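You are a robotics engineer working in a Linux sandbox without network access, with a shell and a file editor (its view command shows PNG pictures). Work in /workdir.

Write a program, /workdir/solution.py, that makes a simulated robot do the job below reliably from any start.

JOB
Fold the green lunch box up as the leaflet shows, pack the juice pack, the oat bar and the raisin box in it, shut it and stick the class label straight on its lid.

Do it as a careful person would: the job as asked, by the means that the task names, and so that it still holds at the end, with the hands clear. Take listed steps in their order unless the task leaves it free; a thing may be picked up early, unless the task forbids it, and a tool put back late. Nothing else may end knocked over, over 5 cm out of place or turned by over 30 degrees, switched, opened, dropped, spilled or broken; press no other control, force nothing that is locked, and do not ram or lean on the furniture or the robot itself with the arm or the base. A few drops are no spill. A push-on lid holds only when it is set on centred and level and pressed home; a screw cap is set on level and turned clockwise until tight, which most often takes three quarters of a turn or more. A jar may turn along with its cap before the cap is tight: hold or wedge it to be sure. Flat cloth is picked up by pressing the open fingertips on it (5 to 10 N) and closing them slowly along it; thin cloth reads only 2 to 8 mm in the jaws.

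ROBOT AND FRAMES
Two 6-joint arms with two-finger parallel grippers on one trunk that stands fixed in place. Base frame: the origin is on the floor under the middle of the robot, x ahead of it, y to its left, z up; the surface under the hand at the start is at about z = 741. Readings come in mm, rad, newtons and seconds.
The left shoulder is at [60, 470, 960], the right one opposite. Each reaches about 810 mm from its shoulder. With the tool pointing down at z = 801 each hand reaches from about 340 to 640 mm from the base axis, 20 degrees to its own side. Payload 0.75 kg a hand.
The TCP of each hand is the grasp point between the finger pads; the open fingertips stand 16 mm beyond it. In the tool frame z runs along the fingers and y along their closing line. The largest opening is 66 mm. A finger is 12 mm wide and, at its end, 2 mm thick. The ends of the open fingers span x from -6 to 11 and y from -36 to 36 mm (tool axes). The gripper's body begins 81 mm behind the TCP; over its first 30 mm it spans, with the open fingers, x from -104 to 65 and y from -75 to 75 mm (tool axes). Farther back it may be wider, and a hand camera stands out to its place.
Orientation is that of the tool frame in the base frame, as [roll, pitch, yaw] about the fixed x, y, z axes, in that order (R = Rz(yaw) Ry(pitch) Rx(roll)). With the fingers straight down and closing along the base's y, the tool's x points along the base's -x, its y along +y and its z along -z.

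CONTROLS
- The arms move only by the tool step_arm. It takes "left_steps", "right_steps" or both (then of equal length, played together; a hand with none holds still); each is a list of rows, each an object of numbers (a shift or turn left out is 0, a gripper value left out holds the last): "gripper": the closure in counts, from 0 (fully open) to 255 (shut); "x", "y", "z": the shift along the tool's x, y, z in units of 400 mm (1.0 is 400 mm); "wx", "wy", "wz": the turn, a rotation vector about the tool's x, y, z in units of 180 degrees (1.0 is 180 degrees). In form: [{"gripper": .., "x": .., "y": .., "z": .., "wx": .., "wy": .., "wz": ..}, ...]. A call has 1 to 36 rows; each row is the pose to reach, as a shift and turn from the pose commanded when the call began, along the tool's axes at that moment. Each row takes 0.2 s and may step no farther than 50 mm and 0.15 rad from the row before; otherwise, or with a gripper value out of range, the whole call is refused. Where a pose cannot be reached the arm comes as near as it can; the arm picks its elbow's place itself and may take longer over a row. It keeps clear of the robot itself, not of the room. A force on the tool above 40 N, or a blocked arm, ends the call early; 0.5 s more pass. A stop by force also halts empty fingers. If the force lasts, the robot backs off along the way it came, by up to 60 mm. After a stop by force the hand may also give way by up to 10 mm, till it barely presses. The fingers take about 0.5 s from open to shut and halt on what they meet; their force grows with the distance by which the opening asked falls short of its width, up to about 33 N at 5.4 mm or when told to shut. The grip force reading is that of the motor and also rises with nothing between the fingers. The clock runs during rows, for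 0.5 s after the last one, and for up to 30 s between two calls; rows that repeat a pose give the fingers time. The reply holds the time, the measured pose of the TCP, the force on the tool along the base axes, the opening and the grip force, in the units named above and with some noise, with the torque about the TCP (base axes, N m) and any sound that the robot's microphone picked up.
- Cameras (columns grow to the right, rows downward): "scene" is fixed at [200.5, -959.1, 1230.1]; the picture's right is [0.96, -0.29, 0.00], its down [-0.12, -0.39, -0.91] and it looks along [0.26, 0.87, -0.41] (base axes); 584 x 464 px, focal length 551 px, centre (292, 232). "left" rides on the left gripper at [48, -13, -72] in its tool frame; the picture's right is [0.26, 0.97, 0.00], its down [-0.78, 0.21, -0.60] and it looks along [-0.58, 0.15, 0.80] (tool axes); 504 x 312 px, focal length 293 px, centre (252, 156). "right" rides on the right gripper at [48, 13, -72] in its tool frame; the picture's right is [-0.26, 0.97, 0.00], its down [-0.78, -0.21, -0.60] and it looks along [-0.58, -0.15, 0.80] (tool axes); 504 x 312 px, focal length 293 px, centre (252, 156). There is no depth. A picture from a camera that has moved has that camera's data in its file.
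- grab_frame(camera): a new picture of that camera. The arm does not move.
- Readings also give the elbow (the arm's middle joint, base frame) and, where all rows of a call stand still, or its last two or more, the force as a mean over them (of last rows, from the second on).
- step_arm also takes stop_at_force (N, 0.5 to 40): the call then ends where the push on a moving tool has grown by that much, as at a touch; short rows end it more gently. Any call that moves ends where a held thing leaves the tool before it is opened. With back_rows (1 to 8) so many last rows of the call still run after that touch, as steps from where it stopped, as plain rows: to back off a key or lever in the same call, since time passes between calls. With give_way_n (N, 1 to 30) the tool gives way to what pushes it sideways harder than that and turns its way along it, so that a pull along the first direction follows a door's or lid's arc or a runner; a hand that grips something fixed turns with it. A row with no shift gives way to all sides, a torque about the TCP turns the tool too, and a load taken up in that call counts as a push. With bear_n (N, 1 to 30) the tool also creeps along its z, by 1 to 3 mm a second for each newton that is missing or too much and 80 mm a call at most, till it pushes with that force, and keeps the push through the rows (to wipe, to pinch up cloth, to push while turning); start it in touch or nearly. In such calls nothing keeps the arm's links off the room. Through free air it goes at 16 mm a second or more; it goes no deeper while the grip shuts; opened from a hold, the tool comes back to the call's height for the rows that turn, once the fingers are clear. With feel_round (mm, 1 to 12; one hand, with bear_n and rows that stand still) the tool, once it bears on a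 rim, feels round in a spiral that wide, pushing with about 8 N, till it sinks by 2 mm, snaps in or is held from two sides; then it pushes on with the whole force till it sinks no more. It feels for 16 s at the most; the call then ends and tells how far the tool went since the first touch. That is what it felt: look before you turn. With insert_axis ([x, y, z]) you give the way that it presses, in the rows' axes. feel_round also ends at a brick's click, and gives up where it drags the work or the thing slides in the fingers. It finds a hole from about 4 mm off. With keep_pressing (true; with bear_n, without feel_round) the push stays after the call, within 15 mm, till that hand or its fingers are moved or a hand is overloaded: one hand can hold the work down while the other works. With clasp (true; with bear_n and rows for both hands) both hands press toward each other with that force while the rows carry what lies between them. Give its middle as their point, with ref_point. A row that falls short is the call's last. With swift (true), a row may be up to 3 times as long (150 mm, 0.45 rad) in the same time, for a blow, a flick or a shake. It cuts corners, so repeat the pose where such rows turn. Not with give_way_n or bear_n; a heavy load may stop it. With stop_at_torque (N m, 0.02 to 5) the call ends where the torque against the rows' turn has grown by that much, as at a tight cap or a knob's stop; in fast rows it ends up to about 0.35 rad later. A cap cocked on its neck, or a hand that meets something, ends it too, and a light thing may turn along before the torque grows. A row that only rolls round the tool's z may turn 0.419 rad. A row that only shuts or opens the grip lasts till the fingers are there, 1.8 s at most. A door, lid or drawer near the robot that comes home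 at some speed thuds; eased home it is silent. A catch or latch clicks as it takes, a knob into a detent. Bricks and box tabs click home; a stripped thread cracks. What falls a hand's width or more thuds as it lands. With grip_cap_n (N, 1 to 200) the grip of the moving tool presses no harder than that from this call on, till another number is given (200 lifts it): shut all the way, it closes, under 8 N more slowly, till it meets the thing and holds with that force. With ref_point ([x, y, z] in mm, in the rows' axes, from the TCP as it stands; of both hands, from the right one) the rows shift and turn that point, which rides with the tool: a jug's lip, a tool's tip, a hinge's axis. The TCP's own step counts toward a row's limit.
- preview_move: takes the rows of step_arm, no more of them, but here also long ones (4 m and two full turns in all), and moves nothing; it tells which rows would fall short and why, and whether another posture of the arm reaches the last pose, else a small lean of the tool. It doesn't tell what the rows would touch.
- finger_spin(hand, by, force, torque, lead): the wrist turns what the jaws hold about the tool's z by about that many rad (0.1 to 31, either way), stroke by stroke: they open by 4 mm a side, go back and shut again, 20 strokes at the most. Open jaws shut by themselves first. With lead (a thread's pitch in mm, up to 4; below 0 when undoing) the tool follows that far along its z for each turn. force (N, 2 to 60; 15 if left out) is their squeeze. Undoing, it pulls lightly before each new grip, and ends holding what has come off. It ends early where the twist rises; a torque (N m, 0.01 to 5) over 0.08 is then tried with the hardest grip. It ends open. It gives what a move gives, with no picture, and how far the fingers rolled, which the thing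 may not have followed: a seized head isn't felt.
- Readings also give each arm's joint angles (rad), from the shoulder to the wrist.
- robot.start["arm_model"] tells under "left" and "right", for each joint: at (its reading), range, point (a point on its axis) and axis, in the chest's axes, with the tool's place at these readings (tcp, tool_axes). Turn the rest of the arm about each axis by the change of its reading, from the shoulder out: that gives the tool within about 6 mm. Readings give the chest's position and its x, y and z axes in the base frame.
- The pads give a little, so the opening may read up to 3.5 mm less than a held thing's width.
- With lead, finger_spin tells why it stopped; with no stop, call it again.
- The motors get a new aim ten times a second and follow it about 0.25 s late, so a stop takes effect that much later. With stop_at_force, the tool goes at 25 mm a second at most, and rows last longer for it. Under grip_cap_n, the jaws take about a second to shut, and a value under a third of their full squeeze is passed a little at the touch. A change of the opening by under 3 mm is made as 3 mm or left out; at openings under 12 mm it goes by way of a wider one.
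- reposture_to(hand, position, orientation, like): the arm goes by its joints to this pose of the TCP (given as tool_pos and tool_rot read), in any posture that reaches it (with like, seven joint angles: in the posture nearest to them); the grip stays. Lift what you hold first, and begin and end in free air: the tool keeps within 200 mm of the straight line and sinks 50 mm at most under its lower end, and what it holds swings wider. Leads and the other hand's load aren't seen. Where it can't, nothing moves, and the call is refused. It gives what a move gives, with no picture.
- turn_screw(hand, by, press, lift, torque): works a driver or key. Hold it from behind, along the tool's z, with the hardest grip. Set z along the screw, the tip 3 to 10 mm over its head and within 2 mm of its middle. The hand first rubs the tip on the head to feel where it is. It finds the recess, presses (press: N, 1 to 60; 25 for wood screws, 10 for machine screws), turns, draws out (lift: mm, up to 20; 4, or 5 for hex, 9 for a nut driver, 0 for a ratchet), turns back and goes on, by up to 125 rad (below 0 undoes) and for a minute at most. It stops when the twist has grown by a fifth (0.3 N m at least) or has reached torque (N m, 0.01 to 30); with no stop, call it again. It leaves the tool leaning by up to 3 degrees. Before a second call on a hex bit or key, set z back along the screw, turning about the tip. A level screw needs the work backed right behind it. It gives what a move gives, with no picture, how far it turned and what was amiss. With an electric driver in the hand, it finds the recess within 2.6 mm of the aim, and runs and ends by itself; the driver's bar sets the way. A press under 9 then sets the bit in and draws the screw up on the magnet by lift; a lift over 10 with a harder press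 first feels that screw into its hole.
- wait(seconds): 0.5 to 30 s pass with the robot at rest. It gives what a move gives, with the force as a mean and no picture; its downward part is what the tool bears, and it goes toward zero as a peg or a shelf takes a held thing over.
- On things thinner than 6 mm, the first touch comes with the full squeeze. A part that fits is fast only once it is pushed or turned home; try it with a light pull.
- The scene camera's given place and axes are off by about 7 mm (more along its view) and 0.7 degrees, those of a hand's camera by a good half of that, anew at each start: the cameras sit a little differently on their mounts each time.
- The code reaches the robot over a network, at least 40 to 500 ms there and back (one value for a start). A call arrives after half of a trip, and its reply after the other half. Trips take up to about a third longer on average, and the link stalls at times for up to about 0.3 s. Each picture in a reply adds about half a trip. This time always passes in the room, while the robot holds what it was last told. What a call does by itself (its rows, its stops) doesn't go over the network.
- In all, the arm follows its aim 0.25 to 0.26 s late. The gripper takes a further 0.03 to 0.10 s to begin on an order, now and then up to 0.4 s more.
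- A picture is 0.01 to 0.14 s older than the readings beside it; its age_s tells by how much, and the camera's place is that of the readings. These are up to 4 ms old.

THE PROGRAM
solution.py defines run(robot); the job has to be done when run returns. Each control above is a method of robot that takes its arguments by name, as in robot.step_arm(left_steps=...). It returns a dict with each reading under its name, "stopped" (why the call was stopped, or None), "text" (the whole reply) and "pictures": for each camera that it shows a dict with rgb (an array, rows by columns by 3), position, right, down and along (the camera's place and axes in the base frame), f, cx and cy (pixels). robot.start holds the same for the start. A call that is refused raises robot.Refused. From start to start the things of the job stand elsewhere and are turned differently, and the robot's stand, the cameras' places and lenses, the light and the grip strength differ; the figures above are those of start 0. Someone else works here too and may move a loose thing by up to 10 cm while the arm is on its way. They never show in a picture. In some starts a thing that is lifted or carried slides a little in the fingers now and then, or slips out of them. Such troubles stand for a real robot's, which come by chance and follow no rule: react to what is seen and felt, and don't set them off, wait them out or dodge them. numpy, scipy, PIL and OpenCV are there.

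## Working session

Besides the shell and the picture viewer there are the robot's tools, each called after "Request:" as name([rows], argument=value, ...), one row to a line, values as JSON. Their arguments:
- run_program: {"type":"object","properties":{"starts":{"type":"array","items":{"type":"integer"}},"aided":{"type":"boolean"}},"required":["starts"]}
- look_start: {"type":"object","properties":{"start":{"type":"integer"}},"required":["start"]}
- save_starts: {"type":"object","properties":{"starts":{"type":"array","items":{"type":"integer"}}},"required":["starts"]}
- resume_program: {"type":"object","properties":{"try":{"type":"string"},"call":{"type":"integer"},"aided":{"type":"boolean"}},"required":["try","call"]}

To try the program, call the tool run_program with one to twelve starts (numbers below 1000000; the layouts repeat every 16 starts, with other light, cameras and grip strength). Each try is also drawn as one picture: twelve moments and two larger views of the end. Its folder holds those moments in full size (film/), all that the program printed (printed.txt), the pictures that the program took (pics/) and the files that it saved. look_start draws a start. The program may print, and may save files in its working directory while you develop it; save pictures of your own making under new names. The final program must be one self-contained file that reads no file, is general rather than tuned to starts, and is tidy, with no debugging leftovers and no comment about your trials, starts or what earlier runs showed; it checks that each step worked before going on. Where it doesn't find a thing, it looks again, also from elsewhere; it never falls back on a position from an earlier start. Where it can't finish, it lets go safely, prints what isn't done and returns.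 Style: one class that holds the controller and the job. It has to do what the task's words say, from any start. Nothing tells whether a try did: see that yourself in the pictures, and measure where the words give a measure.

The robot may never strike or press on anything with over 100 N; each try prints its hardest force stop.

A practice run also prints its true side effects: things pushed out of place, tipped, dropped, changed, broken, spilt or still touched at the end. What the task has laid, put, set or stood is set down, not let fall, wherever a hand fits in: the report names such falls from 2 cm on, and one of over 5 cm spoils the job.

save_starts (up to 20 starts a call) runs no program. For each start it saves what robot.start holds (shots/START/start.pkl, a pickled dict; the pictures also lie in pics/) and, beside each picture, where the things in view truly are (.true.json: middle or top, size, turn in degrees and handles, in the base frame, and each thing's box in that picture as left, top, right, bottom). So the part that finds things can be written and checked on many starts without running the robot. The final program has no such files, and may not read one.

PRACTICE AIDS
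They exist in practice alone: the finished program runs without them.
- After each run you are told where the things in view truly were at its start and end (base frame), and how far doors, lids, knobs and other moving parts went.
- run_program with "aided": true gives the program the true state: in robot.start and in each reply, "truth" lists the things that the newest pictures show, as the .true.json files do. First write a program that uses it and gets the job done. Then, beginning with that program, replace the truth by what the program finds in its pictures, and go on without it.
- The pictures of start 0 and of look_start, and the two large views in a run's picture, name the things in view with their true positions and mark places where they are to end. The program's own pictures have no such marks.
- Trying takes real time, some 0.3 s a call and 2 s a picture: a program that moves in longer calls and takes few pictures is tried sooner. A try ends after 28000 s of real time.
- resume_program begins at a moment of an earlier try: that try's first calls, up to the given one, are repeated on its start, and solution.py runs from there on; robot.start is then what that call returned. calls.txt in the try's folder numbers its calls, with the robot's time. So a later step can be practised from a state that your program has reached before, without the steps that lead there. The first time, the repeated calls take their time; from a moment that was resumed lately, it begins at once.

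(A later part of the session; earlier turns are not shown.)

```bash
cd /workdir; cat dev/ed.py; grep -E 'DO|MARK' runs/068_start0/out.txt | cut -c1-120 | head -40;  grep -E 'DO|MARK' runs/073_start0/out.txt | cut -c1-120 | head
```

```text
import re,glob
def F(n): return glob.glob(f'/workdir/dev/src/{n}*.py')[0]
def sub(n,a,b):
    s=open(F(n)).read(); assert s.count(a)==1,(s.count(a),a); open(F(n),'w').write(s.replace(a,b))
def put(n,text):
    "replace (or append) whole methods"
    for m in re.split(r'(?m)(?<!@staticmethod\n)^(?=    (?:@staticmethod|def ))',text.strip('\n')+'\n'):
        if not m.strip(): continue
        name=re.search(r'def (\w+)',m).group(1); m=m.rstrip('\n')+'\n\n'
        for f in sorted(glob.glob('/workdir/dev/src/*.py')):
            s=open(f).read(); k=find(name,s)
            if k: open(f,'w').write(s[:k.start()]+m+s[k.end():]); break
        else: open(F(n),'a').write(m)
def find(name,s): return re.search(r'(?ms)^(    @staticmethod\n)?    def %s\(.*?(?=^    (?:@|def |# ----)|^\S|\Z)'%name,s)
def drop(*names):
    for name in names:
        for f in glob.glob('/workdir/dev/src/*.py'):
            s=open(f).read(); k=find(name,s)
            if k: open(f,'w').write(s[:k.start()]+s[k.end():])
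if __name__=='__main__':
    import sys
    for name in sys.argv[1:]:
        for f in glob.glob('/workdir/dev/src/*.py'):
            k=find(name,open(f).read())
            if k: print(k.group(0),end='')
== MARK survey 53 t 96.7 cpu 8
DO 56 t105 lift the front pinching r 50 -40 0 1 @352 -134 -60 r445/-109
== MARK s63 63 t 115.0 cpu 9
DO 65 t121 fold the front raising_front r 140 62 35 25 1 @356 -131 -60 r450/-109
== MARK s71 71 t 133.3 cpu 10
DO 73 t138 lift the left back ear pinching r 50 78 -12 -1 @357 -131 -59 r450/-108
== MARK s81 81 t 148.6 cpu 11
DO 83 t151 lift the left back ear pinching r 50 78 0 -1 @358 -136 -59 r448/-107
== MARK s90 90 t 160.3 cpu 11
DO 92 t175 slide the box sliding r [66 66] 28 25 1 @361 -139 -58 r447/-105
DO 101 t198 fold the back raising_back r 145 35 -1 @459 -260 3 r450/-25
== MARK s108 108 t 218.1 cpu 23
DO 110 t222 fold the left front ear turning_ear r 148 10 1 @453 -270 -3 r440/-30
== MARK s117 117 t 239.0 cpu 24
DO 119 t246 fold the right front ear turning_ear r 148 -5 1 @456 -269 -3 r444/-30
== MARK s126 126 t 265.4 cpu 25
DO 128 t293 drag the box dragging r 0 1 @455 -267 -4 r444/-31
DO 136 t306 fold the left back ear turning_ear r 130 43 -1 @506 -242 -3 r501/-30
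== MARK s143 143 t 322.9 cpu 46
DO 145 t326 fold the left outer heeling r 53 0 -1 @504 -243 -4 r499/-31
== MARK s154 154 t 347.8 cpu 49
DO 156 t369 slide the box sliding r [61 61] 28 25 1 @520 -298 -28 r491/-49
DO 164 t390 fold the right back ear turning_ear r 130 45 1 @360 -97 -67 r479/-119
== MARK s170 170 t 404.2 cpu 63
DO 172 t413 slide the box sliding r [59 59] 28 25 1 @359 -99 -66 r476/-117
DO 180 t427 fold the right outer heeling r 53 -10 1 @498 -120 -76 r560/-114
== MARK s187 187 t 444.1 cpu 69
== MARK end 187 t 444.1 cpu 72
DO 219 t527 slide the box sliding r [64 64] 28 -25 -1 @412 -80 -99 r525/-147
== MARK placed 225 t 538.6 cpu 5
DO 229 t553 right the back wall righting l -55 35 1 @433 -18 -39 r614/14
DO 245 t625 right the back wall righting l -55 35 1 @425 -30 -36 r619/18
DO 253 t646 lock the left wall rolling r 22 -1 @423 -32 -35 r568/-85
== MARK end 298 t 779.8 cpu 8
```

```bash
cd /workdir; cat > /tmp/e.py <<'E'
import sys; sys.path.insert(0,'/workdir/dev')
from ed import *
put('60','''
    def lead(self, legs, push=0.0):
        """Runs the legs of a grip on a panel's faces, with a push (N) where it turns back. False if the fingers missed the card."""
        self.move(legs['enter'], stride=12)
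        self.move(legs['grip'], stride=8, dwell=2)
        if not 1.0 < self.width() < 5.0:
            self.move(legs['enter'][::-1], stride=15)
            return False
        self.move(legs['lead'], dwell=1)
        if push:
            self.move(legs['lead'][-1:] * 2, dwell=1, push=push)
        self.move(legs['ease'] + legs['leave'])
        return True

    def bending(self, name, plan, variants, moving=None, push=0.0, **more):
        """The stroke that takes a panel so far over that it springs back to where it is wanted."""
        def act(legs, peak, **_):
            self.expect({name: self.spring_back(peak) if self.lead(legs, push) else self.angle(name)})
        return Stroke(f'fold the {name}', plan, act, variants, moving or self.carried_by(name), **more)
''')
sub('60','def grip_legs(self, name, edge, heading, flip, poses, slacks=(),','def grip_legs(self, name, edge, heading, flip, poses, back=(), slacks=(),')
sub('60','''        back = shift(-CARD / 2 * Z) @ grip
        lead = [self.at_tip(pose @ turn(axis, -slack, back[:3, 3]) @ back,''','''        behind = shift(-CARD / 2 * Z) @ grip
        lead = [self.at_tip(pose @ turn(axis, -slack, behind[:3, 3]) @ behind,''')
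sub('60','''                    leave=[self.at_tip(poses[-1] @ grip''','''                    ease=[self.at_tip(pose @ grip, 0) for pose in back],
                    leave=[self.at_tip([*poses, *back][-1] @ grip''')
sub('60','return 0.58 * peak - 7','return 0.58 * min(peak, 142) - 4')
sub('60','''            angles = through([max(self.angle('front'), start)], [peak], [peak], [self.spring_back(peak) + 4])
            return self.grip_legs('front', (x, -112.7), lean - 90, flip, [self.pose_of('front', {'front': a}) for a, in angles])''',
'''            ways = self.there_and_back(lambda angle: self.pose_of('front', {'front': angle}),
                                       [[max(self.angle('front'), start)], [peak]], [[self.spring_back(peak) + 4]])
            return self.grip_legs('front', (x, -112.7), lean - 90, flip, *ways)''')
sub('60',"lean=(0, 25, -25), flip=(1, -1)))\n\n    def raising_back","lean=(0, 25, -25), flip=(1, -1)), push=20)\n\n    def raising_back")
sub('60','''            keys = (start, max(self.angle(ear), 64 - 1.2 * start)), (90, 5), *[(peak, -12)] * 3, (self.spring_back(peak) + 4, 5)
            poses = [self.pose_of(ear, {'back': a, ear: e}) for a, e in through(*keys)]
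            return self.grip_legs(ear, (133 * x, 102), 90 - x * lean, flip, poses, depth=22)''',
'''            ways = self.there_and_back(lambda wall, angle: self.pose_of(ear, {'back': wall, ear: angle}),
                                       [(start, max(self.angle(ear), 64 - 1.2 * start)), (90, 5), (peak, -12)], [(self.spring_back(peak) + 4, 5)])
            return self.grip_legs(ear, (133 * x, 102), 90 - x * lean, flip, *ways, depth=22)''')
sub('60',"lean=(35, 42), flip=(1, -1)))","lean=(35, 42), flip=(1, -1)), push=16)")
sub('60','''            keys = (self.angle(name), 0), (90, 3), *[(peak, 6)] * 2, (90, 3), (self.spring_back(peak) + 3, 0)
            poses = [footing @ turn(-x * Y, heel, 100 * x * X) @ inv(footing) @ self.pose_of(name, {name: angle})
                     for angle, heel in through(*keys)]
''','''            ways = self.there_and_back(lambda angle, heel: footing @ turn(-x * Y, heel, 100 * x * X) @ inv(footing) @ self.pose_of(name, {name: angle}),
                                       [(self.angle(name), 0), (90, 3), (peak, 6)], [(90, 3), (self.spring_back(peak), 0)])
''')
sub('60',"y * (90 - x * lean), flip, poses, depth=20)","y * (90 - x * lean), flip, *ways, depth=20)")
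sub('60','''            keys = (*now, 0, 0), (90, 90, 0, 0), (90, 90, 12, 2), (90, 90, peak, 2), (90, 90, peak, 2), (90, 90, 0, 0), (*now, 0, 0)
            poses = [shift(-sink * Z) @ footing @ turn(-outer.axis, heel, outer.pivot) @ inv(footing) @ self.pose_of(ear, {'front': wall, ear: e})
                     for wall, e, heel, sink in through(*keys)]
            return self.grip_legs(ear, (125 * x, -107), -90 - x * lean, flip, poses, depth=32)
''','''            ways = self.there_and_back(
                lambda wall, angle, heel: footing @ turn(-outer.axis, heel, outer.pivot) @ inv(footing) @ self.pose_of(ear, {'front': wall, ear: angle}),
                [(*now, 0), (90, 90, 0), (90, 90, peak)], [(90, 90, 0), (*now, 0)])
            return self.grip_legs(ear, (125 * x, -107), -90 - x * lean, flip, *ways, depth=32)
''')
sub('60',"self.panels, support=[170 * x * X])","self.panels, push=8, support=[170 * x * X])")
sub('60','''    def grip_legs(''','''    @staticmethod
    def there_and_back(pose, there, back):
        """The poses on the way through some key rows of numbers, and those on the way on through some more."""
        return [pose(*row) for row in through(*there)], [pose(*row) for row in through(there[-1], *back)]

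    def grip_legs(''')
h=open('/workdir/dev/harness.py').read()
h=h.replace('''    def perform(s,*strokes''','''            if s.trace: s.S('  >')
    trace=False; shown={}
    def S(s,tag,all=False):
        s.robot.grab_frame(camera='scene'); T=s.robot.truth; b=T['green lunch box']; o=[]
        for n,t in TN.items():
            if t in T and abs(T[t]['now']-s.shown.get(n,0))>1.5: o.append('%s=%.0f'%(abbr(n),T[t]['now'])); s.shown[n]=T[t]['now']
        if o or tag!='  >': print(tag,s.robot.n,'t%.0f w%.1f p%.0f'%(s.reply['t'],s.width(),s.push),'box %.0f %.0f'%tuple(apply(inv(s.footing()),vec(*b['centre']))[:2]),round(wrap(b['yaw']-s.state[YAW])),b['tilt'],*o)
    def perform(s,*strokes''')
open('/workdir/dev/harness.py','w').write(h)
E
python3 /tmp/e.py; cat > /tmp/b.py <<'E'
def test(j):
    j.cheat=True; j.trace=True
    tray(j,9,until='lock')
E
cat /tmp/t.py /tmp/b.py | python3 dev/build.py 068_start0 s63; timeout 500 python3 dev/mock.py 0 | grep -v '^  >' | cut -c1-150
```

```text
resume 068_start0 63
START 0 cpu 6 pics 69
DO 66 t4 fold the front raising_front r 140 62 35 25 1 @356 -131 -60 r450/-109
== MARK s78 78 t 13.4 cpu 1
DO 81 t17 lift the left back ear pinching r 50 78 -12 -1 @356 -131 -60 r450/-109
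== MARK s101 101 t 23.8 cpu 2
DO 104 t27 slide the box sliding r [77 77] 28 -25 1 @356 -131 -60 r450/-109
DO 117 t43 fold the back raising_back r 145 35 1 @376 -91 110 r494/60
== MARK s130 130 t 58.0 cpu 5
DO 133 t64 fold the left front ear turning_ear r 148 10 1 @376 -91 110 r494/60
== MARK s143 143 t 76.2 cpu 6
DO 146 t79 fold the left back ear turning_ear r 130 45 1 @376 -91 110 r494/60
== MARK s156 156 t 89.2 cpu 6
DO 159 t90 fold the left outer heeling r 53 0 1 @376 -91 110 r494/60
== MARK s171 171 t 100.6 cpu 6
DO 174 t104 fold the left outer creasing r 94 -6 -10 1 @376 -91 110 r494/60
test:1613 tray:1610 perform:1573 perform:899 act:1571 act:1267 lead:1261 KeyError('ease')
== MARK end 180 t 112.6 cpu 7
```

```bash
cd /workdir; cat > /tmp/e.py <<'E'
import sys; sys.path.insert(0,'/workdir/dev')
from ed import *
sub('60','''lead=[holding(a) for a, in through([lean + 7], [peak], [peak], [rest])],''','''lead=[holding(a) for a in spread(lean + 7, peak, 6)],
                        ease=[holding(a) for a in spread(peak, rest, 6)],''')
E
python3 /tmp/e.py; cat /tmp/t.py /tmp/b.py | python3 dev/build.py 068_start0 s63
```

```text
resume 068_start0 63
```

Request:
resume_program(try="068_start0", call=63, aided=true)

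```text
start 0: the program ran to its end; ended at 361 s after 159 calls; force stops 0; side effects: none; picture: runs/077_start0/film.png
truly, at the start (base frame, mm): green lunch box middle [346.0, -134.0, 742.0], turned -60.0 degrees; juice pack middle [426.0, -389.0, 756.0], turned 12.0 degrees; green lunch box inside top [350.0, -132.0, 744.0], turned -60.0 degrees; oat bar middle [534.0, -466.0, 749.0], turned 138.0 degrees; raisin box middle [294.0, -412.0, 750.0], turned 49.0 degrees; class label middle [629.0, 252.0, 816.0], turned -122.0 degrees; green lunch box left outer wall middle [282.0, -24.0, 742.0], turned to -0.0 degrees (shut 90.0, open 0.0); green lunch box left wall top middle [266.0, 4.0, 742.0], turned to 0.0 degrees (shut 90.0, open 0.0); green lunch box left inner wall middle [250.0, 32.0, 742.0], turned to 0.0 degrees (shut 90.0, open 0.0); green lunch box left front ear middle [216.0, -72.0, 742.0], turned to -0.0 degrees (shut 90.0, open 0.0); green lunch box left back ear middle [358.0, 9.0, 742.0], turned to 0.0 degrees (shut 90.0, open 0.0); green lunch box front wall middle [274.0, -176.0, 742.0], turned to 0.0 degrees (shut 90.0, open 0.0); green lunch box back wall middle [418.0, -93.0, 742.0], turned to -0.0 degrees (shut 90.0, open 0.0); green lunch box left lid wing middle [435.0, 42.0, 742.0], turned to 0.0 degrees (shut 90.0, open 0.0); green lunch box right front ear middle [335.0, -278.0, 742.0], turned to -0.0 degrees (shut 90.0, open 0.0); green lunch box lid middle [489.0, -52.0, 742.0], turned to -0.0 degrees (shut 90.0, open 0.0)
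truly, at the end (base frame, mm): green lunch box middle [415.0, -52.0, 742.0], turned -93.0 degrees; juice pack middle [426.0, -389.0, 756.0], turned 11.0 degrees; green lunch box inside top [419.0, -52.0, 744.0], turned -93.0 degrees; oat bar middle [534.0, -466.0, 749.0], turned 138.0 degrees; raisin box middle [294.0, -412.0, 750.0], turned 49.0 degrees; class label middle [629.0, 252.0, 816.0], turned -122.0 degrees; green lunch box right front ear middle [363.0, -150.0, 778.0], turned to 76.5 degrees (shut 90.0, open 0.0); green lunch box front wall middle [347.0, -49.0, 767.0], turned to 61.1 degrees (shut 90.0, open 0.0); green lunch box right outer wall middle [409.0, -179.0, 742.0], turned to 0.2 degrees (shut 90.0, open 0.0); green lunch box right wall top middle [407.0, -211.0, 743.0], turned to 0.5 degrees (shut 90.0, open 0.0); green lunch box right inner wall middle [406.0, -243.0, 743.0], turned to -0.5 degrees (shut 90.0, open 0.0); green lunch box right back ear middle [476.0, -173.0, 767.0], turned to -1.2 degrees (shut 90.0, open 0.0); green lunch box right lid wing middle [530.0, -166.0, 829.0], turned to 0.1 degrees (shut 90.0, open 0.0); green lunch box back wall middle [482.0, -55.0, 768.0], turned to 62.8 degrees (shut 90.0, open 0.0); green lunch box left front ear middle [373.0, 50.0, 778.0], turned to 77.6 degrees (shut 90.0, open 0.0); green lunch box lid middle [535.0, -58.0, 828.0], turned to -22.0 degrees (shut 90.0, open 0.0)
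truly, parts that move: green lunch box left outer wall turns from 90 (shut) to 0 (open) degrees: -0 at the start, -0 to 92.7 on the way, 43.7 at the end; green lunch box left wall top turns from 90 (shut) to 0 (open) degrees: 0 at the start, 0 to 1.3 on the way, 1.1 at the end; green lunch box left inner wall turns from 90 (shut) to 0 (open) degrees: 0 at the start, 0 to 1.3 on the way, 1.1 at the end; green lunch box left front ear turns from 90 (shut) to 0 (open) degrees: -0 at the start, -5.9 to 148.1 on the way, 77.6 at the end; green lunch box left back ear turns from 90 (shut) to 0 (open) degrees: 0 at the start, -1.4 to 133.4 on the way, 69.3 at the end; green lunch box front wall turns from 90 (shut) to 0 (open) degrees: 0 at the start, 0 to 140.3 on the way, 61.1 at the end; green lunch box back wall turns from 90 (shut) to 0 (open) degrees: -0 at the start, -0 to 137.8 on the way, 62.8 at the end; green lunch box left lid wing turns from 90 (shut) to 0 (open) degrees: 0 at the start, -11.9 to 0.4 on the way, -0.7 at the end
```

```bash
cd /workdir; dev/o.sh
```

```text
# 077_start0
DO 66 t120 fold the front raising_front r 140 62 35 25 1 @356 -131 -60 r450/-109
  > 68 t123 w29.9 p0 box -3 -4 0 0 fr=23
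  > 70 t125 w2.6 p0 box 0 2 -2 3 fr=53 ba=3
  > 72 t129 w2.3 p0 box -1 0 0 1 fr=136 ba=1
  > 74 t130 w2.3 p20 box -1 0 0 0 fr=140 lfe=-6 rfe=-6
  > 76 t134 w66.1 p0 box -5 -3 1 0 fr=75 lfe=-1 rfe=-1
== MARK s78 78 t 134.4 cpu 2
DO 81 t140 lift the left back ear pinching r 50 78 -12 -1 @356 -130 -59 r451/-108
  > 89 t148 w45.8 p18 box 1 -3 2 0 lbe=53
  > 91 t150 w65.8 p0 box 2 -5 1 0 lbe=23
== MARK s93 93 t 150.5 cpu 3
DO 96 t153 lift the left back ear pinching r 50 78 0 -1 @358 -136 -58 r448/-106
  > 106 t162 w44.1 p13 box -1 -3 1 0 lbe=67
  > 108 t165 w66.1 p0 box -0 -2 1 0 lbe=32
== MARK s110 110 t 164.9 cpu 4
DO 113 t174 slide the box sliding r [74 74] 28 -25 1 @361 -139 -57 r447/-105
DO 126 t197 fold the back raising_back r 145 42 1 @399 -80 103 r516/54
  > 130 t202 w2.0 p0 box -10 -16 -8 2 ba=5 lbe=44
  > 133 t211 w2.3 p0 box -11 -34 -18 2 fr=74 ba=136 li=-23 lbe=-1 lw=-12
  > 135 t212 w2.3 p16 box -11 -34 -18 0 ba=138
  > 137 t217 w66.1 p0 box 1 0 -3 0 ba=70 lbe=14 lw=-1
== MARK s139 139 t 216.6 cpu 9
DO 142 t224 fold the left front ear turning_ear r 148 10 1 @404 -80 100 r520/51
  > 148 t236 w2.0 p0 box 3 4 -1 0 fr=71 lfe=148
  > 150 t241 w65.8 p0 box 3 9 -1 0 fr=67 ba=68 lfe=78
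== MARK s152 152 t 240.7 cpu 11
DO 155 t246 fold the left back ear turning_ear r 130 45 1 @401 -78 99 r520/50
  > 161 t256 w2.3 p0 box 6 6 -2 1 ba=72 lbe=133
  > 163 t261 w65.8 p0 box 0 2 -1 0 ba=67 lbe=69
== MARK s165 165 t 260.6 cpu 12
DO 168 t264 fold the left outer heeling r 53 -10 1 @404 -79 98 r520/49
  > 174 t273 w1.7 p0 box -36 2 -3 52 fr=88 lfe=88 lo=50
  > 176 t275 w2.0 p8 box -37 3 -3 53 lfe=86 lo=53
  > 178 t280 w65.8 p0 box 9 -9 -8 0 fr=69 lfe=70 lo=23
== MARK s180 180 t 280.4 cpu 13
DO 183 t290 slide the box sliding r [68 68] -28 -25 1 @417 -70 89 r536/41
  > 190 t305 w1.7 p0 box 20 7 -179 1 ba=65
DO 198 t318 fold the left outer creasing l 94 -6 0 -1 @414 -51 -90 r630/-34
  > 202 t325 w1.7 p0 box 1 -4 -1 0 lo=35
  > 204 t329 w2.0 p0 box 2 -4 0 1 ba=63 lfe=96 lbe=95 lo=93
  > 206 t333 w65.5 p0 box 1 -7 -1 0 lfe=78 lbe=69 lo=45
== MARK s208 208 t 332.9 cpu 20
DO 212 t344 fold the right front ear turning_ear r 148 -5 1 @412 -53 -91 r545/-141
  > 218 t355 w2.0 p0 box -8 -0 1 0 fr=64 rfe=145
  > 220 t360 w65.8 p0 box -1 3 -2 0 fr=61 rfe=76
== MARK s222 222 t 360.4 cpu 22
== MARK end 222 t 360.4 cpu 22
```

```bash
cd /workdir; cat > /tmp/e.py <<'E'
import sys; sys.path.insert(0,'/workdir/dev')
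from ed import *
put('10','''
    def bear_down(self, waypoints, most, **how):
        """A move against springy card, with as much push (N) as it takes to keep the fingertips at their height."""
        for waypoint in waypoints:
            push = self.push
            self.insist([waypoint], push=push, **how)
            q = self.posture(self.hand)
            height, lowered = (apply(self.forward(self.hand, q + force * self.give(q)), TIP)[2] for force in (0, 1))
            miss = height - apply(waypoint[0], TIP)[2]
            wanted = np.clip(push + miss / (height - lowered), 0, most)
            if abs(miss) > 2.5 and wanted != push:
                self.insist([waypoint], push=wanted)
''')
put('60','''
    def rolling(self, side):
        """Curls a side wall up by its edge, pushes it down inside with one fingertip, and squeezes and leans it into its slots.

        On the way the push passes from the outer fingertip to the inner one. Meanwhile the jaws move alone and drag the box inward,
        which keeps the wall up.
        """
        names = [f'{side} {part}' for part in ('outer', 'top', 'inner')]
        x, inner = SIDES[side], names[-1]

        def plan(pitch, flip):
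            keys = np.vstack([through((66, 4, 4, 0), (88, 17, 15, 0), (85, 38, 17, 0)),
                              through((85, 56, 24, 25), (87, 54, 36, 100), spacing=25)])
            legs = self.grip_legs(inner, (221 * x, 0), 90 - x * (90 + pitch), flip,
                                  [self.pose_of(inner, dict(zip(names, key))) for key in keys], slacks=keys[:, 3], depth=33)
            del legs['leave']
            at = self.across(names[0], 0, flip, x * pitch, self.footing() @ shift(-40 * x * X))
            low = self.across(names[0], 6 * x, flip, x * (pitch + 4), self.footing() @ shift(-40 * x * X))

            def pushing(slope, out):
                tip = vec(-4, 63.5) + polar(out, 180 + slope)
                return at(tip, 88, 4 - tip[0], INNER)

            return dict(legs, swap=[at(vec(-10, 64), 77, 0), at(vec(-15, 63.5), 104, 0), at(vec(-47, 63), 104, OPEN, INNER),
                                    at(vec(-47, 59), 82, OPEN, INNER), at(vec(-50, 51), 86, OPEN, INNER)],
                        push=[pushing(22, 40), pushing(40, 44), pushing(55, 46)],
                        squeeze=[at(vec(-3.4, 18), 90, 0)],
                        regrip=[low(vec(-4, 16), 90, opening) for opening in (14, 0)],
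                        lean=[(low(vec(-8, 16), 90 + lean, 8 + 40 * sin(lean), INNER)[0], 0) for lean in np.arange(4, 37, 3.5)],
                        leave=[low(vec(4, height), 90, OPEN, OUTER) for height in (22, 110)])

        def act(legs, **_):
            clicks = self.clicks
            self.move(legs['enter'], stride=12)
            self.move(legs['grip'], stride=8, dwell=2)
            held = sum(opening == 0 for _, opening in legs['lead'])
            self.move(legs['lead'][:held])
            self.bear_down(legs['lead'][held:] + legs['swap'] + legs['push'], 14, stride=8, swing=5, dwell=1)
            self.insist(legs['squeeze'], stride=8, dwell=3, push=8)
            for _ in range(40):
                if self.width() > 10:
                    self.insist([(legs['squeeze'][0][0], self.width() + 6)] + legs['squeeze'], dwell=3, push=8)
            if 6 < self.width() < 10:
                self.insist(legs['regrip'], dwell=2)
                self.insist(legs['regrip'][-1:], dwell=3, push=20)
                for i, (pose, _) in enumerate(legs['lean']):
                    latched = self.clicks >= clicks + 2
                    self.insist([(pose, 0)], swing=0.1, push=21 + 1.2 * i)
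                    if latched:
                        break
                self.insist([(pose, self.width() + 20)], dwell=3, push=self.push / 2)
            self.insist(legs['leave'])
            if self.clicks >= clicks + 2:
                self.done.add(side)
                self.state = self.bent({name: 89 for name in names + ['front', 'back', f'{side} front ear', f'{side} back ear']})
            self.state[:3] = apply(self.footing(), -40 * x * X)
            self.review([(['front'], 60, 92), (['back'], 60, 92)], slide=15)

        return Stroke(f'lock the {side} wall', plan, act, choices(pitch=(22, 26), flip=(x, -x)), names + ['front'])
''')
h=open('/workdir/dev/harness.py').read()
h=h.replace("if ' ' in n else n[:2]","if ' ' in n else {'lid':'lid'}.get(n,n[:2])")
open('/workdir/dev/harness.py','w').write(h)
E
python3 /tmp/e.py; cat > /tmp/b.py <<'E'
def test(j):
    j.cheat=True
    r=j.rolling('left')
    def act(legs,**v):
        j.variant=v; j.mark('roll'); j.trace=True; r.act(legs,**v)
    j.perform(r._replace(act=act))
E
cat /tmp/t.py /tmp/b.py | python3 dev/build.py 077_start0 s222; timeout 500 python3 dev/mock.py 0 | grep -v '^  >' | cut -c1-150
```

```text
resume 077_start0 222
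START 0 cpu 4 pics 43
DO 225 t3 slide the box sliding r [61 61] 28 -25 1 @419 -53 -93 r550/-142
DO 234 t15 lock the left wall rolling r 22 -1 @479 -53 -43 r591/-88
== MARK roll 234 t 15.0 cpu 5
== MARK end 307 t 50.2 cpu 5
```

```bash
cd /workdir; cat > /tmp/e.py <<'E'
import sys; sys.path.insert(0,'/workdir/dev')
from ed import *
sub('60',"angles = [(now, now)] if now > 50","angles = [(now, max(now, 82))] if now > 50")
sub('60',"self.expect({'front': max(now, 45)})","self.expect({'front': max(now, 45)}, 25)")
E
python3 /tmp/e.py; cat /tmp/t.py /tmp/b.py | python3 dev/build.py 077_start0 s222
```

```text
resume 077_start0 222
```

Request:
resume_program(try="077_start0", call=222, aided=true)

```text
start 0: the program ran to its end; ended at 575 s after 221 calls; force stops 0; side effects: none; picture: runs/078_start0/film.png
truly, at the start (base frame, mm): green lunch box middle [346.0, -134.0, 742.0], turned -60.0 degrees; juice pack middle [426.0, -389.0, 756.0], turned 12.0 degrees; green lunch box inside top [350.0, -132.0, 744.0], turned -60.0 degrees; oat bar middle [534.0, -466.0, 749.0], turned 138.0 degrees; raisin box middle [294.0, -412.0, 750.0], turned 49.0 degrees; class label middle [629.0, 252.0, 816.0], turned -122.0 degrees; green lunch box left outer wall middle [282.0, -24.0, 742.0], turned to -0.0 degrees (shut 90.0, open 0.0); green lunch box left wall top middle [266.0, 4.0, 742.0], turned to 0.0 degrees (shut 90.0, open 0.0); green lunch box left inner wall middle [250.0, 32.0, 742.0], turned to 0.0 degrees (shut 90.0, open 0.0); green lunch box left front ear middle [216.0, -72.0, 742.0], turned to -0.0 degrees (shut 90.0, open 0.0); green lunch box left back ear middle [358.0, 9.0, 742.0], turned to 0.0 degrees (shut 90.0, open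 0.0); green lunch box front wall middle [274.0, -176.0, 742.0], turned to 0.0 degrees (shut 90.0, open 0.0); green lunch box back wall middle [418.0, -93.0, 742.0], turned to -0.0 degrees (shut 90.0, open 0.0); green lunch box left lid wing middle [435.0, 42.0, 742.0], turned to 0.0 degrees (shut 90.0, open 0.0); green lunch box right front ear middle [335.0, -278.0, 742.0], turned to -0.0 degrees (shut 90.0, open 0.0); green lunch box lid middle [489.0, -52.0, 742.0], turned to -0.0 degrees (shut 90.0, open 0.0)
truly, at the end (base frame, mm): green lunch box middle [341.0, -45.0, 742.0], turned -138.0 degrees; juice pack middle [426.0, -389.0, 756.0], turned 11.0 degrees; green lunch box inside top [344.0, -48.0, 744.0], turned -138.0 degrees; oat bar middle [534.0, -466.0, 749.0], turned 138.0 degrees; raisin box middle [294.0, -412.0, 750.0], turned 49.0 degrees; class label middle [629.0, 252.0, 816.0], turned -122.0 degrees; green lunch box left inner wall middle [419.0, 26.0, 809.0], turned to 64.9 degrees (shut 90.0, open 0.0); green lunch box left wall top middle [438.0, 43.0, 794.0], turned to 34.4 degrees (shut 90.0, open 0.0); green lunch box left back ear middle [446.0, -9.0, 777.0], turned to 72.2 degrees (shut 90.0, open 0.0); green lunch box left front ear middle [386.0, 54.0, 777.0], turned to 77.6 degrees (shut 90.0, open 0.0); green lunch box left outer wall middle [426.0, 32.0, 766.0], turned to 55.8 degrees (shut 90.0, open 0.0); green lunch box left lid wing middle [498.0, -57.0, 833.0], turned to -0.7 degrees (shut 90.0, open 0.0); green lunch box lid middle [418.0, -129.0, 833.0], turned to -21.4 degrees (shut 90.0, open 0.0); green lunch box back wall middle [385.0, -94.0, 769.0], turned to 66.6 degrees (shut 90.0, open 0.0); green lunch box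 front wall middle [297.0, 3.0, 769.0], turned to 67.5 degrees (shut 90.0, open 0.0); green lunch box tuck flap middle [455.0, -170.0, 888.0], turned to -1.1 degrees (shut 90.0, open 0.0)
truly, parts that move: green lunch box left outer wall turns from 90 (shut) to 0 (open) degrees: -0 at the start, -0 to 97.8 on the way, 55.8 at the end; green lunch box left wall top turns from 90 (shut) to 0 (open) degrees: 0 at the start, 0 to 65.8 on the way, 34.4 at the end; green lunch box left inner wall turns from 90 (shut) to 0 (open) degrees: 0 at the start, 0 to 112.6 on the way, 64.9 at the end; green lunch box left front ear turns from 90 (shut) to 0 (open) degrees: -0 at the start, -5.9 to 148.1 on the way, 77.6 at the end; green lunch box left back ear turns from 90 (shut) to 0 (open) degrees: 0 at the start, -1.4 to 133.4 on the way, 72.2 at the end; green lunch box front wall turns from 90 (shut) to 0 (open) degrees: 0 at the start, 0 to 140.3 on the way, 67.5 at the end; green lunch box back wall turns from 90 (shut) to 0 (open) degrees: -0 at the start, -0 to 137.8 on the way, 66.6 at the end; green lunch box left lid wing turns from 90 (shut) to 0 (open) degrees: 0 at the start, -11.9 to 0.4 on the way, -0.7 at the end
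```

```bash
cd /workdir; dev/o.sh
```

```text
# 078_start0
DO 226 t376 slide the box sliding l [61 82] -28 0 1 @420 -53 -93 r635/-37
DO 235 t391 lock the left wall rolling l 22 -1 @401 -11 -142 r590/-87
== MARK roll 235 t 391.4 cpu 5
  > 237 t394 w29.9 p0 box 3 -2 0 0 fr=75 ba=62 lid=-22 lfe=78 lbe=69 lo=41 rfe=76
  > 239 t397 w2.0 p0 box 8 -4 0 1 lfe=79 lbe=73 lo=61 lt=6 li=6
  > 241 t400 w2.0 p0 box 3 -1 1 0 fr=73 lfe=89 lbe=88 lo=88 lt=33 li=18
  > 243 t402 w19.7 p0 box 4 -1 1 0 lfe=97 lbe=96 lo=92 li=16
  > 245 t403 w20.0 p5 box 5 -1 1 0 lfe=100 lbe=99 lt=54
  > 247 t405 w30.2 p5 box 5 -1 1 0 lfe=95 lbe=95 lo=90 li=15
  > 249 t406 w30.2 p8 box 5 -1 1 0 lt=59 li=20
  > 251 t407 w37.7 p8 box 6 -2 1 0 lfe=93 lo=88 lt=64 li=18
  > 253 t409 w42.0 p8 box 6 -2 1 0 lbe=93 li=21
  > 255 t411 w41.8 p8 box 6 -2 1 0 lfe=96 lbe=96 lt=66 li=29
  > 257 t413 w0.0 p8 box 26 -11 3 0 li=23
  > 259 t415 w0.0 p8 box 27 -11 3 0 lfe=99 lbe=99 lo=90 li=30
  > 261 t418 w65.2 p8 box 52 -12 4 0 lfe=111 lbe=108 lo=95 lt=63
  > 263 t420 w65.5 p8 box 54 -12 4 0 ba=64 lt=59 li=40
  > 265 t421 w65.5 p8 box 54 -8 3 0 lbe=110 lo=97 lt=55 li=47
  > 269 t424 w44.9 p11 box 50 -8 3 0 fr=70 lt=50 li=56
  > 273 t426 w42.0 p14 box 50 -7 2 0 ba=66 lt=44 li=66
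  > 275 t427 w35.1 p14 box 49 -6 2 0 fr=69 lbe=108 lt=38 li=76
  > 277 t430 w21.5 p8 box 46 -3 1 0 lfe=89 lbe=89 lo=89 lt=29 li=112
  > 279 t432 w28.7 p8 box 41 -4 1 0 lt=32 li=108
  > 281 t434 w25.8 p8 box 41 -4 1 0 li=111
  > 283 t436 w31.6 p8 box 37 -5 1 0 li=107
  > 285 t437 w28.4 p8 box 37 -5 1 0 li=111
  > 287 t439 w34.8 p8 box 35 -6 1 0 li=105
  > 289 t441 w28.7 p8 box 36 -7 1 0 li=111
  > 291 t442 w34.2 p8 box 32 -6 1 0 li=106
  > 293 t444 w29.6 p8 box 33 -7 1 0 li=111
  > 295 t446 w35.4 p8 box 31 -6 1 0 lt=34 li=105
  > 297 t448 w30.2 p8 box 32 -7 1 0 lt=32 li=110
  > 299 t450 w35.7 p8 box 30 -7 1 0 li=106
  > 301 t451 w31.0 p8 box 31 -8 1 0 li=111
  > 303 t453 w36.5 p8 box 30 -8 0 0 li=106
  > 305 t455 w31.6 p8 box 31 -9 0 0 li=111
  > 307 t457 w37.1 p8 box 29 -9 0 0 lt=34 li=104
  > 309 t458 w31.9 p8 box 30 -9 0 0 lt=32 li=110
  > 311 t460 w37.1 p8 box 29 -9 0 0 li=106
  > 313 t462 w31.9 p8 box 31 -10 0 0 li=111
  > 315 t464 w37.1 p8 box 29 -10 0 0 li=106
  > 317 t466 w31.9 p8 box 31 -10 0 0 li=111
  > 319 t467 w38.3 p8 box 29 -10 0 0 li=105
  > 321 t469 w31.6 p8 box 31 -10 0 0 li=111
  > 323 t471 w36.8 p8 box 29 -10 0 0 li=106
  > 325 t473 w32.2 p8 box 30 -9 0 0 li=111
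  > 327 t474 w38.9 p8 box 28 -10 0 0 li=105
  > 329 t476 w31.9 p8 box 29 -10 0 0 li=111
  > 331 t478 w37.7 p8 box 29 -10 0 0 lt=34 li=104
  > 333 t480 w31.6 p8 box 31 -10 0 0 lt=32 li=111
  > 335 t481 w36.2 p8 box 29 -10 0 0 lt=33 li=106
  > 337 t483 w31.3 p8 box 31 -10 0 0 lt=32 li=111
  > 339 t485 w37.4 p8 box 29 -10 0 0 lt=33 li=105
  > 341 t487 w31.6 p8 box 31 -10 0 0 lt=31 li=111
  > 343 t488 w36.8 p8 box 29 -10 0 0 li=106
  > 345 t490 w31.6 p8 box 31 -10 0 0 li=111
  > 347 t492 w37.1 p8 box 29 -10 0 0 lt=34 li=104
  > 349 t494 w31.6 p8 box 30 -11 0 0 lt=32 li=110
  > 351 t496 w38.3 p8 box 29 -10 0 0 lt=33 li=104
  > 353 t497 w31.6 p8 box 31 -10 0 0 lt=31 li=111
  > 355 t499 w38.0 p8 box 31 -10 0 0 ba=67 li=105
  > 357 t501 w31.3 p8 box 32 -10 0 0 li=111
  > 359 t502 w36.8 p8 box 30 -9 0 0 lt=34 li=104
  > 361 t504 w31.6 p8 box 31 -10 0 0 lt=32 li=110
  > 363 t506 w36.8 p8 box 29 -10 0 0 lt=34 li=105
  > 365 t508 w31.6 p8 box 31 -10 0 0 lt=31 li=111
  > 367 t510 w37.4 p8 box 29 -10 0 0 lt=35 li=103
  > 369 t511 w31.6 p8 box 31 -10 0 0 lt=32 li=110
  > 371 t513 w36.8 p8 box 30 -9 0 0 lt=34 li=105
  > 373 t515 w31.9 p8 box 31 -10 0 0 lt=31 li=111
```

```bash
cd /workdir; for r in 054 055 056 057 058; do echo "# $r"; grep -h 'ba=' runs/${r}_start12/out.txt | cut -c1-135 | head -16; done
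```

```text
# 054
start 207 w8.0 box [-2.  6.] 0 1 fr=81.0 ba=-0.0 lfe=89.9 lbe=15.0 lo=90.4 lt=59.3 li=120.3 [0. 1. 4.]
ease 209 w14.0 box [-2.  5.] 0 1 fr=81.1 ba=0.0 lfe=89.5 lbe=15.0 lo=89.8 lt=60.0 li=112.7 [-1.  0. -6.]
leanz22 212 w11.5 box [0. 7.] 0 0 fr=82.0 ba=0.1 lfe=90.0 lbe=15.0 lo=90.5 lt=73.9 li=106.4 [-3. -2.  8.]
ease 215 w13.5 box [2. 7.] 0 0 fr=82.1 ba=-0.0 lfe=90.0 lbe=15.0 lo=89.8 lt=69.8 li=109.1 [ 5.  6. -4.]
leanz24 218 w11.5 box [1. 7.] 0 0 fr=83.0 ba=0.0 lfe=90.0 lbe=15.0 lo=90.5 lt=80.5 li=100.0 [-2.  0. 16.]
ease 221 w14.5 box [4. 8.] 0 0 fr=87.1 ba=0.0 lfe=90.0 lbe=15.0 lo=89.6 lt=79.1 li=100.1 [ 4.  6. -4.]
leanz24 224 w11.2 box [3. 9.] 0 0 fr=87.4 ba=0.0 lfe=90.0 lbe=15.0 lo=90.5 lt=86.1 li=94.5 [ 1.  2. 15.]
ease 227 w14.2 box [4. 9.] 0 0 fr=87.5 ba=0.0 lfe=90.0 lbe=15.0 lo=89.5 lt=84.7 li=94.6 [ 4.  5. -4.]
leanz24 230 w11.5 box [ 2. 10.] 0 0 fr=87.8 ba=0.0 lfe=90.0 lbe=15.0 lo=90.5 lt=92.9 li=87.6 [-4. -1. 13.]
ease 233 w14.5 box [ 4. 10.] 0 0 fr=87.8 ba=0.0 lfe=90.0 lbe=15.0 lo=89.5 lt=91.6 li=87.7 [ 4.  6. -4.]
leanz25 236 w11.2 box [ 2. 12.] 0 0 fr=87.8 ba=0.0 lfe=90.0 lbe=15.0 lo=90.5 lt=93.9 li=86.6 [-1.  1. 17.]
ease 239 w14.2 box [ 3. 13.] 0 0 fr=87.8 ba=0.0 lfe=90.0 lbe=15.0 lo=89.5 lt=92.6 li=86.7 [ 4.  6. -5.]
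leanz25 242 w11.2 box [ 0. 15.] 0 0 fr=87.9 ba=0.0 lfe=90.0 lbe=15.0 lo=90.5 lt=94.0 li=86.6 [-2.  1. 14.]
open 246 w66.0 box [ 1. 15.] 0 0 fr=87.9 ba=0.0 lfe=90.0 lbe=15.0 lo=89.5 lt=92.7 li=86.6 [-0. -0. -5.]
# 055
   now fr=62 ba=53 lfe=81 lbe=77 lo=57 lw=-10
   now fr=64 ba=70 lfe=81 lbe=77 lo=52 lw=-10
   now fr=78 ba=68 lfe=81 lbe=77 lo=52 lw=-10
grip 203 w1.8 box [-5.  2.] 0 0 fr=77.4 ba=67.6 lfe=82.3 lbe=78.4 lo=66.1 lt=3.9 li=3.7 [-1.  0. -6.]
curl 205 w1.8 box [-6.  0.] 0 0 fr=76.5 ba=66.6 lfe=90.7 lbe=91.8 lo=90.6 lt=19.7 li=29.1 [-6. -5.  2.]
slack 207 w13.0 box [-5.  1.] 0 0 fr=76.4 ba=66.6 lfe=96.7 lbe=96.9 lo=91.8 lt=37.8 li=30.0 [-6. -4.  6.]
slack 209 w26.8 box [-3.  2.] 0 0 fr=76.4 ba=66.6 lfe=99.5 lbe=101.7 lo=92.4 lt=54.3 li=32.6 [ 4.  6. -2.]
swap 211 w62.0 box [-9. -3.] 1 0 fr=76.4 ba=66.0 lfe=90.2 lbe=93.8 lo=87.7 lt=64.1 li=33.7 [ 7.  6. -2.]
push 213 w55.0 box [-10.  -3.] 0 0 fr=76.4 ba=66.2 lfe=94.5 lbe=97.6 lo=89.9 lt=60.2 li=41.9 [4. 3. 3.]
push 215 w50.2 box [-8.  2.] -1 0 fr=73.8 ba=66.0 lfe=138.9 lbe=119.7 lo=99.7 lt=54.3 li=31.2 [ 3. -1. 30.]
push 217 w42.2 box [-8.  2.] -1 0 fr=65.5 ba=61.9 lfe=148.5 lbe=141.9 lo=107.1 lt=49.1 li=28.1 [ 3. -3. 34.]
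push 219 w31.5 box [-8.  2.] -1 0 fr=48.6 ba=47.9 lfe=158.5 lbe=157.0 lo=120.0 lt=41.1 li=23.4 [ 6. -4. 35.]
squeeze 221 w4.8 box [-8.  2.] -1 0 fr=33.8 ba=32.7 lfe=149.3 lbe=147.7 lo=128.0 lt=50.1 li=19.8 [13.  3. 19.]
ease 223 w12.8 box [-19.   2.] -1 0 fr=31.4 ba=30.1 lfe=148.9 lbe=147.5 lo=130.8 lt=51.0 li=19.4 [ 2. -5. 26.]
lean 226 w0.0 box [-29.  -0.] -1 0 fr=6.4 ba=4.4 lfe=143.5 lbe=142.8 lo=141.5 lt=60.1 li=10.0 [ 5.  3. 27.]
ease 229 w13.5 box [-42.  -4.] -1 0 fr=3.9 ba=3.2 lfe=114.1 lbe=86.4 lo=142.0 lt=55.2 li=13.9 [ 3. -2. 15.]
# 056
grip 203 w1.8 box [-5.  1.] 0 0 fr=77.4 ba=67.7 lfe=82.2 lbe=78.3 lo=66.0 lt=3.8 li=3.6 [ 0. -0. -7.]
curl 205 w1.8 box [-6.  0.] 0 0 fr=76.5 ba=66.6 lfe=91.2 lbe=92.1 lo=90.7 lt=20.0 li=28.4 [-6. -5.  2.]
slack 207 w15.8 box [-4.  1.] 0 0 fr=76.4 ba=66.6 lfe=99.7 lbe=98.4 lo=92.5 lt=37.6 li=27.5 [-5. -4.  6.]
slack 209 w33.0 box [-2.  2.] 0 0 fr=76.4 ba=66.5 lfe=101.9 lbe=104.0 lo=93.0 lt=57.6 li=28.9 [ 4.  5. -0.]
swap 211 w66.0 box [ 0. -5.] 1 0 fr=76.3 ba=65.5 lfe=88.2 lbe=89.6 lo=86.0 lt=64.2 li=36.5 [ 4.  5. -0.]
push 213 w46.0 box [-6. -6.] 1 0 fr=76.3 ba=65.7 lfe=92.5 lbe=94.9 lo=89.5 lt=55.9 li=57.7 [-3. -3.  3.]
push 215 w42.0 box [-6. -6.] 1 0 fr=76.3 ba=65.7 lfe=94.3 lbe=95.5 lo=90.8 lt=48.8 li=78.8 [-3. -5.  5.]
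push 217 w32.8 box [-4. -4.] 1 0 fr=76.3 ba=65.5 lfe=91.8 lbe=92.4 lo=90.2 lt=39.7 li=100.8 [-2. -5. 16.]
squeeze 219 w29.0 box [-4. -4.] 1 0 fr=76.3 ba=65.7 lfe=89.2 lbe=89.1 lo=89.1 lt=34.1 li=110.4 [-0. -9. 29.]
wait 221 w29.0 box [-4. -4.] 1 0 fr=76.3 ba=66.1 lfe=89.2 lbe=89.1 lo=89.2 lt=33.8 li=110.6 [-1. -8. 27.]
wait 223 w29.0 box [-4. -4.] 1 0 fr=76.3 ba=66.6 lfe=89.3 lbe=89.1 lo=89.2 lt=33.8 li=110.5 [-1. -8. 27.]
wait 225 w29.0 box [-4. -4.] 1 0 fr=76.3 ba=67.1 lfe=89.3 lbe=89.1 lo=89.2 lt=33.8 li=110.4 [-0. -7. 26.]
wait 227 w29.2 box [-3. -4.] 1 0 fr=76.3 ba=67.6 lfe=89.3 lbe=89.1 lo=89.2 lt=33.7 li=110.3 [-2. -7. 27.]
wait 229 w29.5 box [-3. -4.] 1 0 fr=76.3 ba=67.7 lfe=89.3 lbe=89.1 lo=89.3 lt=32.3 li=111.0 [-2. -8. 29.]
wait 231 w29.5 box [-3. -3.] 1 0 fr=76.3 ba=67.7 lfe=89.3 lbe=89.1 lo=89.2 lt=32.1 li=111.2 [-2. -7. 25.]
wait 233 w29.5 box [-3. -3.] 0 0 fr=76.3 ba=67.7 lfe=89.3 lbe=89.2 lo=89.3 lt=31.8 li=111.3 [-2. -6. 25.]
# 057
   now fr=78 ba=72 li=13 lfe=81 lbe=77 lo=52 lw=-7
grip 212 w1.8 box [-5. -0.] 1 0 fr=77.2 ba=70.0 lfe=82.1 lbe=79.2 lo=66.0 lt=3.8 li=3.6 [-0. -0. -5.]
curl 214 w1.8 box [-6.  1.] 0 0 fr=76.3 ba=68.8 lfe=93.5 lbe=93.7 lo=91.2 lt=23.0 li=25.1 [-7. -5.  2.]
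slack 216 w15.8 box [-4.  1.] 0 0 fr=76.2 ba=68.7 lfe=98.7 lbe=100.0 lo=92.3 lt=45.4 li=23.6 [-7. -6.  5.]
slack 218 w32.5 box [-2.  1.] 0 0 fr=76.4 ba=68.9 lfe=100.7 lbe=104.3 lo=92.6 lt=57.1 li=28.4 [4. 5. 1.]
swap 220 w66.0 box [ 3. -7.] 1 0 fr=76.4 ba=68.8 lfe=88.5 lbe=91.7 lo=86.9 lt=62.6 li=37.1 [3. 4. 1.]
push 222 w46.5 box [-3. -7.] 1 0 fr=76.4 ba=69.1 lfe=94.3 lbe=97.1 lo=90.4 lt=53.9 li=60.7 [-3. -5.  5.]
push 224 w41.5 box [-4. -7.] 1 0 fr=76.4 ba=69.2 lfe=96.0 lbe=97.8 lo=91.6 lt=46.7 li=80.9 [-3. -3.  5.]
push 227 w33.0 box [-2. -7.] 1 0 fr=76.4 ba=69.3 lfe=89.1 lbe=89.0 lo=88.8 lt=37.0 li=103.6 [-3. -3.  4.]
squeeze 229 w26.8 box [-2. -6.] 0 0 fr=76.4 ba=69.5 lfe=89.3 lbe=89.2 lo=89.4 lt=33.8 li=112.1 [ 2. -5. 20.]
wait 231 w26.5 box [-1. -5.] 0 0 fr=76.4 ba=70.4 lfe=89.3 lbe=89.2 lo=89.4 lt=33.6 li=112.6 [ 1. -5. 18.]
wait 233 w26.0 box [-1. -5.] 0 0 fr=76.4 ba=71.4 lfe=89.3 lbe=89.3 lo=89.4 lt=34.3 li=112.9 [ 1. -4. 18.]
wait 235 w24.0 box [-1. -5.] 0 0 fr=76.4 ba=72.5 lfe=89.4 lbe=89.3 lo=89.5 lt=36.0 li=113.7 [-2. -7. 18.]
wait 237 w22.0 box [-1. -5.] 0 0 fr=76.6 ba=74.0 lfe=89.3 lbe=89.3 lo=89.5 lt=38.6 li=114.2 [-1. -6. 18.]
wait 239 w19.5 box [-1. -5.] -1 0 fr=77.1 ba=75.7 lfe=89.4 lbe=89.4 lo=89.6 lt=42.2 li=114.8 [-1. -6. 19.]
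wait 241 w15.5 box [-1. -4.] -1 0 fr=78.3 ba=77.8 lfe=89.4 lbe=89.5 lo=89.8 lt=48.5 li=116.9 [-1. -3. 15.]
# 058
start z33 244 w8.5 box [-0. -3.] 0 0 fr=79.9 ba=79.9 lfe=90.0 lbe=90.0 lo=90.5 lt=56.4 li=122.3 [-2. -1. 11.]
ease z41 246 w12.5 box [-4. -7.] 0 3 fr=80.0 ba=80.0 lfe=89.9 lbe=89.9 lo=90.4 lt=51.1 li=120.7 [ 2.  5. -6.]
shut z41 248 w8.0 box [-1. -8.] 0 4 fr=80.2 ba=80.2 lfe=89.9 lbe=89.9 lo=90.5 lt=51.1 li=122.0 [ 4.  5. -0.]
push z31 250 w8.0 box [ -4. -12.] 0 0 fr=80.4 ba=80.3 lfe=89.9 lbe=89.9 lo=90.4 lt=58.6 li=120.9 [-0. -1. 13.]
wait z32 252 w8.0 box [ -4. -12.] 0 0 fr=80.6 ba=80.5 lfe=89.9 lbe=89.9 lo=90.4 lt=59.0 li=120.5 [ 0. -3. 14.]
wait z32 254 w8.0 box [ -4. -12.] 0 0 fr=80.7 ba=80.6 lfe=89.9 lbe=89.9 lo=90.4 lt=59.3 li=120.2 [-0. -2. 14.]
wait z32 256 w8.0 box [ -4. -12.] 0 0 fr=80.8 ba=80.6 lfe=89.9 lbe=89.9 lo=90.4 lt=59.4 li=120.1 [-0. -1. 14.]
lean z30 258 w15.2 box [ -2. -10.] 0 0 fr=81.2 ba=81.0 lfe=90.0 lbe=90.0 lo=90.4 lt=63.3 li=116.3 [-6. -4. 13.]
wait z30 260 w15.2 box [ -2. -10.] 0 0 fr=81.3 ba=81.1 lfe=90.0 lbe=90.0 lo=90.4 lt=63.3 li=116.5 [-6. -4. 11.]
wait z30 262 w15.2 box [ -2. -10.] 0 0 fr=81.3 ba=81.1 lfe=90.0 lbe=90.0 lo=90.4 lt=63.3 li=116.7 [-6. -4. 13.]
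wait z30 264 w15.2 box [ -2. -10.] 0 0 fr=81.3 ba=81.1 lfe=90.0 lbe=90.0 lo=90.4 lt=63.3 li=117.0 [-7. -4. 13.]
ease z52 268 w12.5 box [-4. -8.] 0 3 fr=79.7 ba=79.7 lfe=89.9 lbe=89.9 lo=90.3 lt=63.3 li=120.7 [-1. -2.  2.]
shut z52 270 w8.0 box [ 0. -5.] 0 2 fr=79.9 ba=79.9 lfe=90.0 lbe=90.0 lo=90.5 lt=63.3 li=122.8 [2. 1. 1.]
push z42 272 w8.0 box [ -6. -12.] 1 2 fr=80.1 ba=80.1 lfe=89.9 lbe=89.9 lo=90.5 lt=63.3 li=121.9 [ 0. -1.  5.]
lean z44 274 w10.5 box [-3. -9.] 1 1 fr=80.8 ba=80.8 lfe=90.0 lbe=90.0 lo=90.4 lt=63.3 li=117.5 [-5. -5.  7.]
lean z43 276 w17.0 box [-0. -7.] 1 1 fr=81.2 ba=81.2 lfe=90.0 lbe=90.0 lo=90.5 lt=63.3 li=115.5 [-7. -4. 10.]
```

```bash
cd /workdir; cat > /tmp/b.py <<'E'
def test(j):
    j.cheat=True
    r=j.raising_front()
    def A(): j.robot.grab_frame(camera='scene'); return j.robot.truth['front wall']['now']
    def act(legs,**v):
        j.move(legs['enter'], stride=12); j.move(legs['grip'], stride=8, dwell=2); j.move(legs['lead'])
        for T in (0,0,3,10,30,90,240):
            j.move(legs['lead'][-1:]*2,dwell=1,push=20)
            for k in range(0,T,30): j.note(j.robot.wait(seconds=min(T,30)))
            a=A()
            e=legs['ease'][:-1]
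            j.move(e); j.move([(e[-1][0],30)],stride=4); print(T,a,A())
            j.move([(e[-1][0],0)],dwell=2); j.move(e[::-1])
    j.perform(r._replace(act=act))
E
cat /tmp/b.py | python3 dev/build.py 068_start0 s63
```

```text
resume 068_start0 63
```

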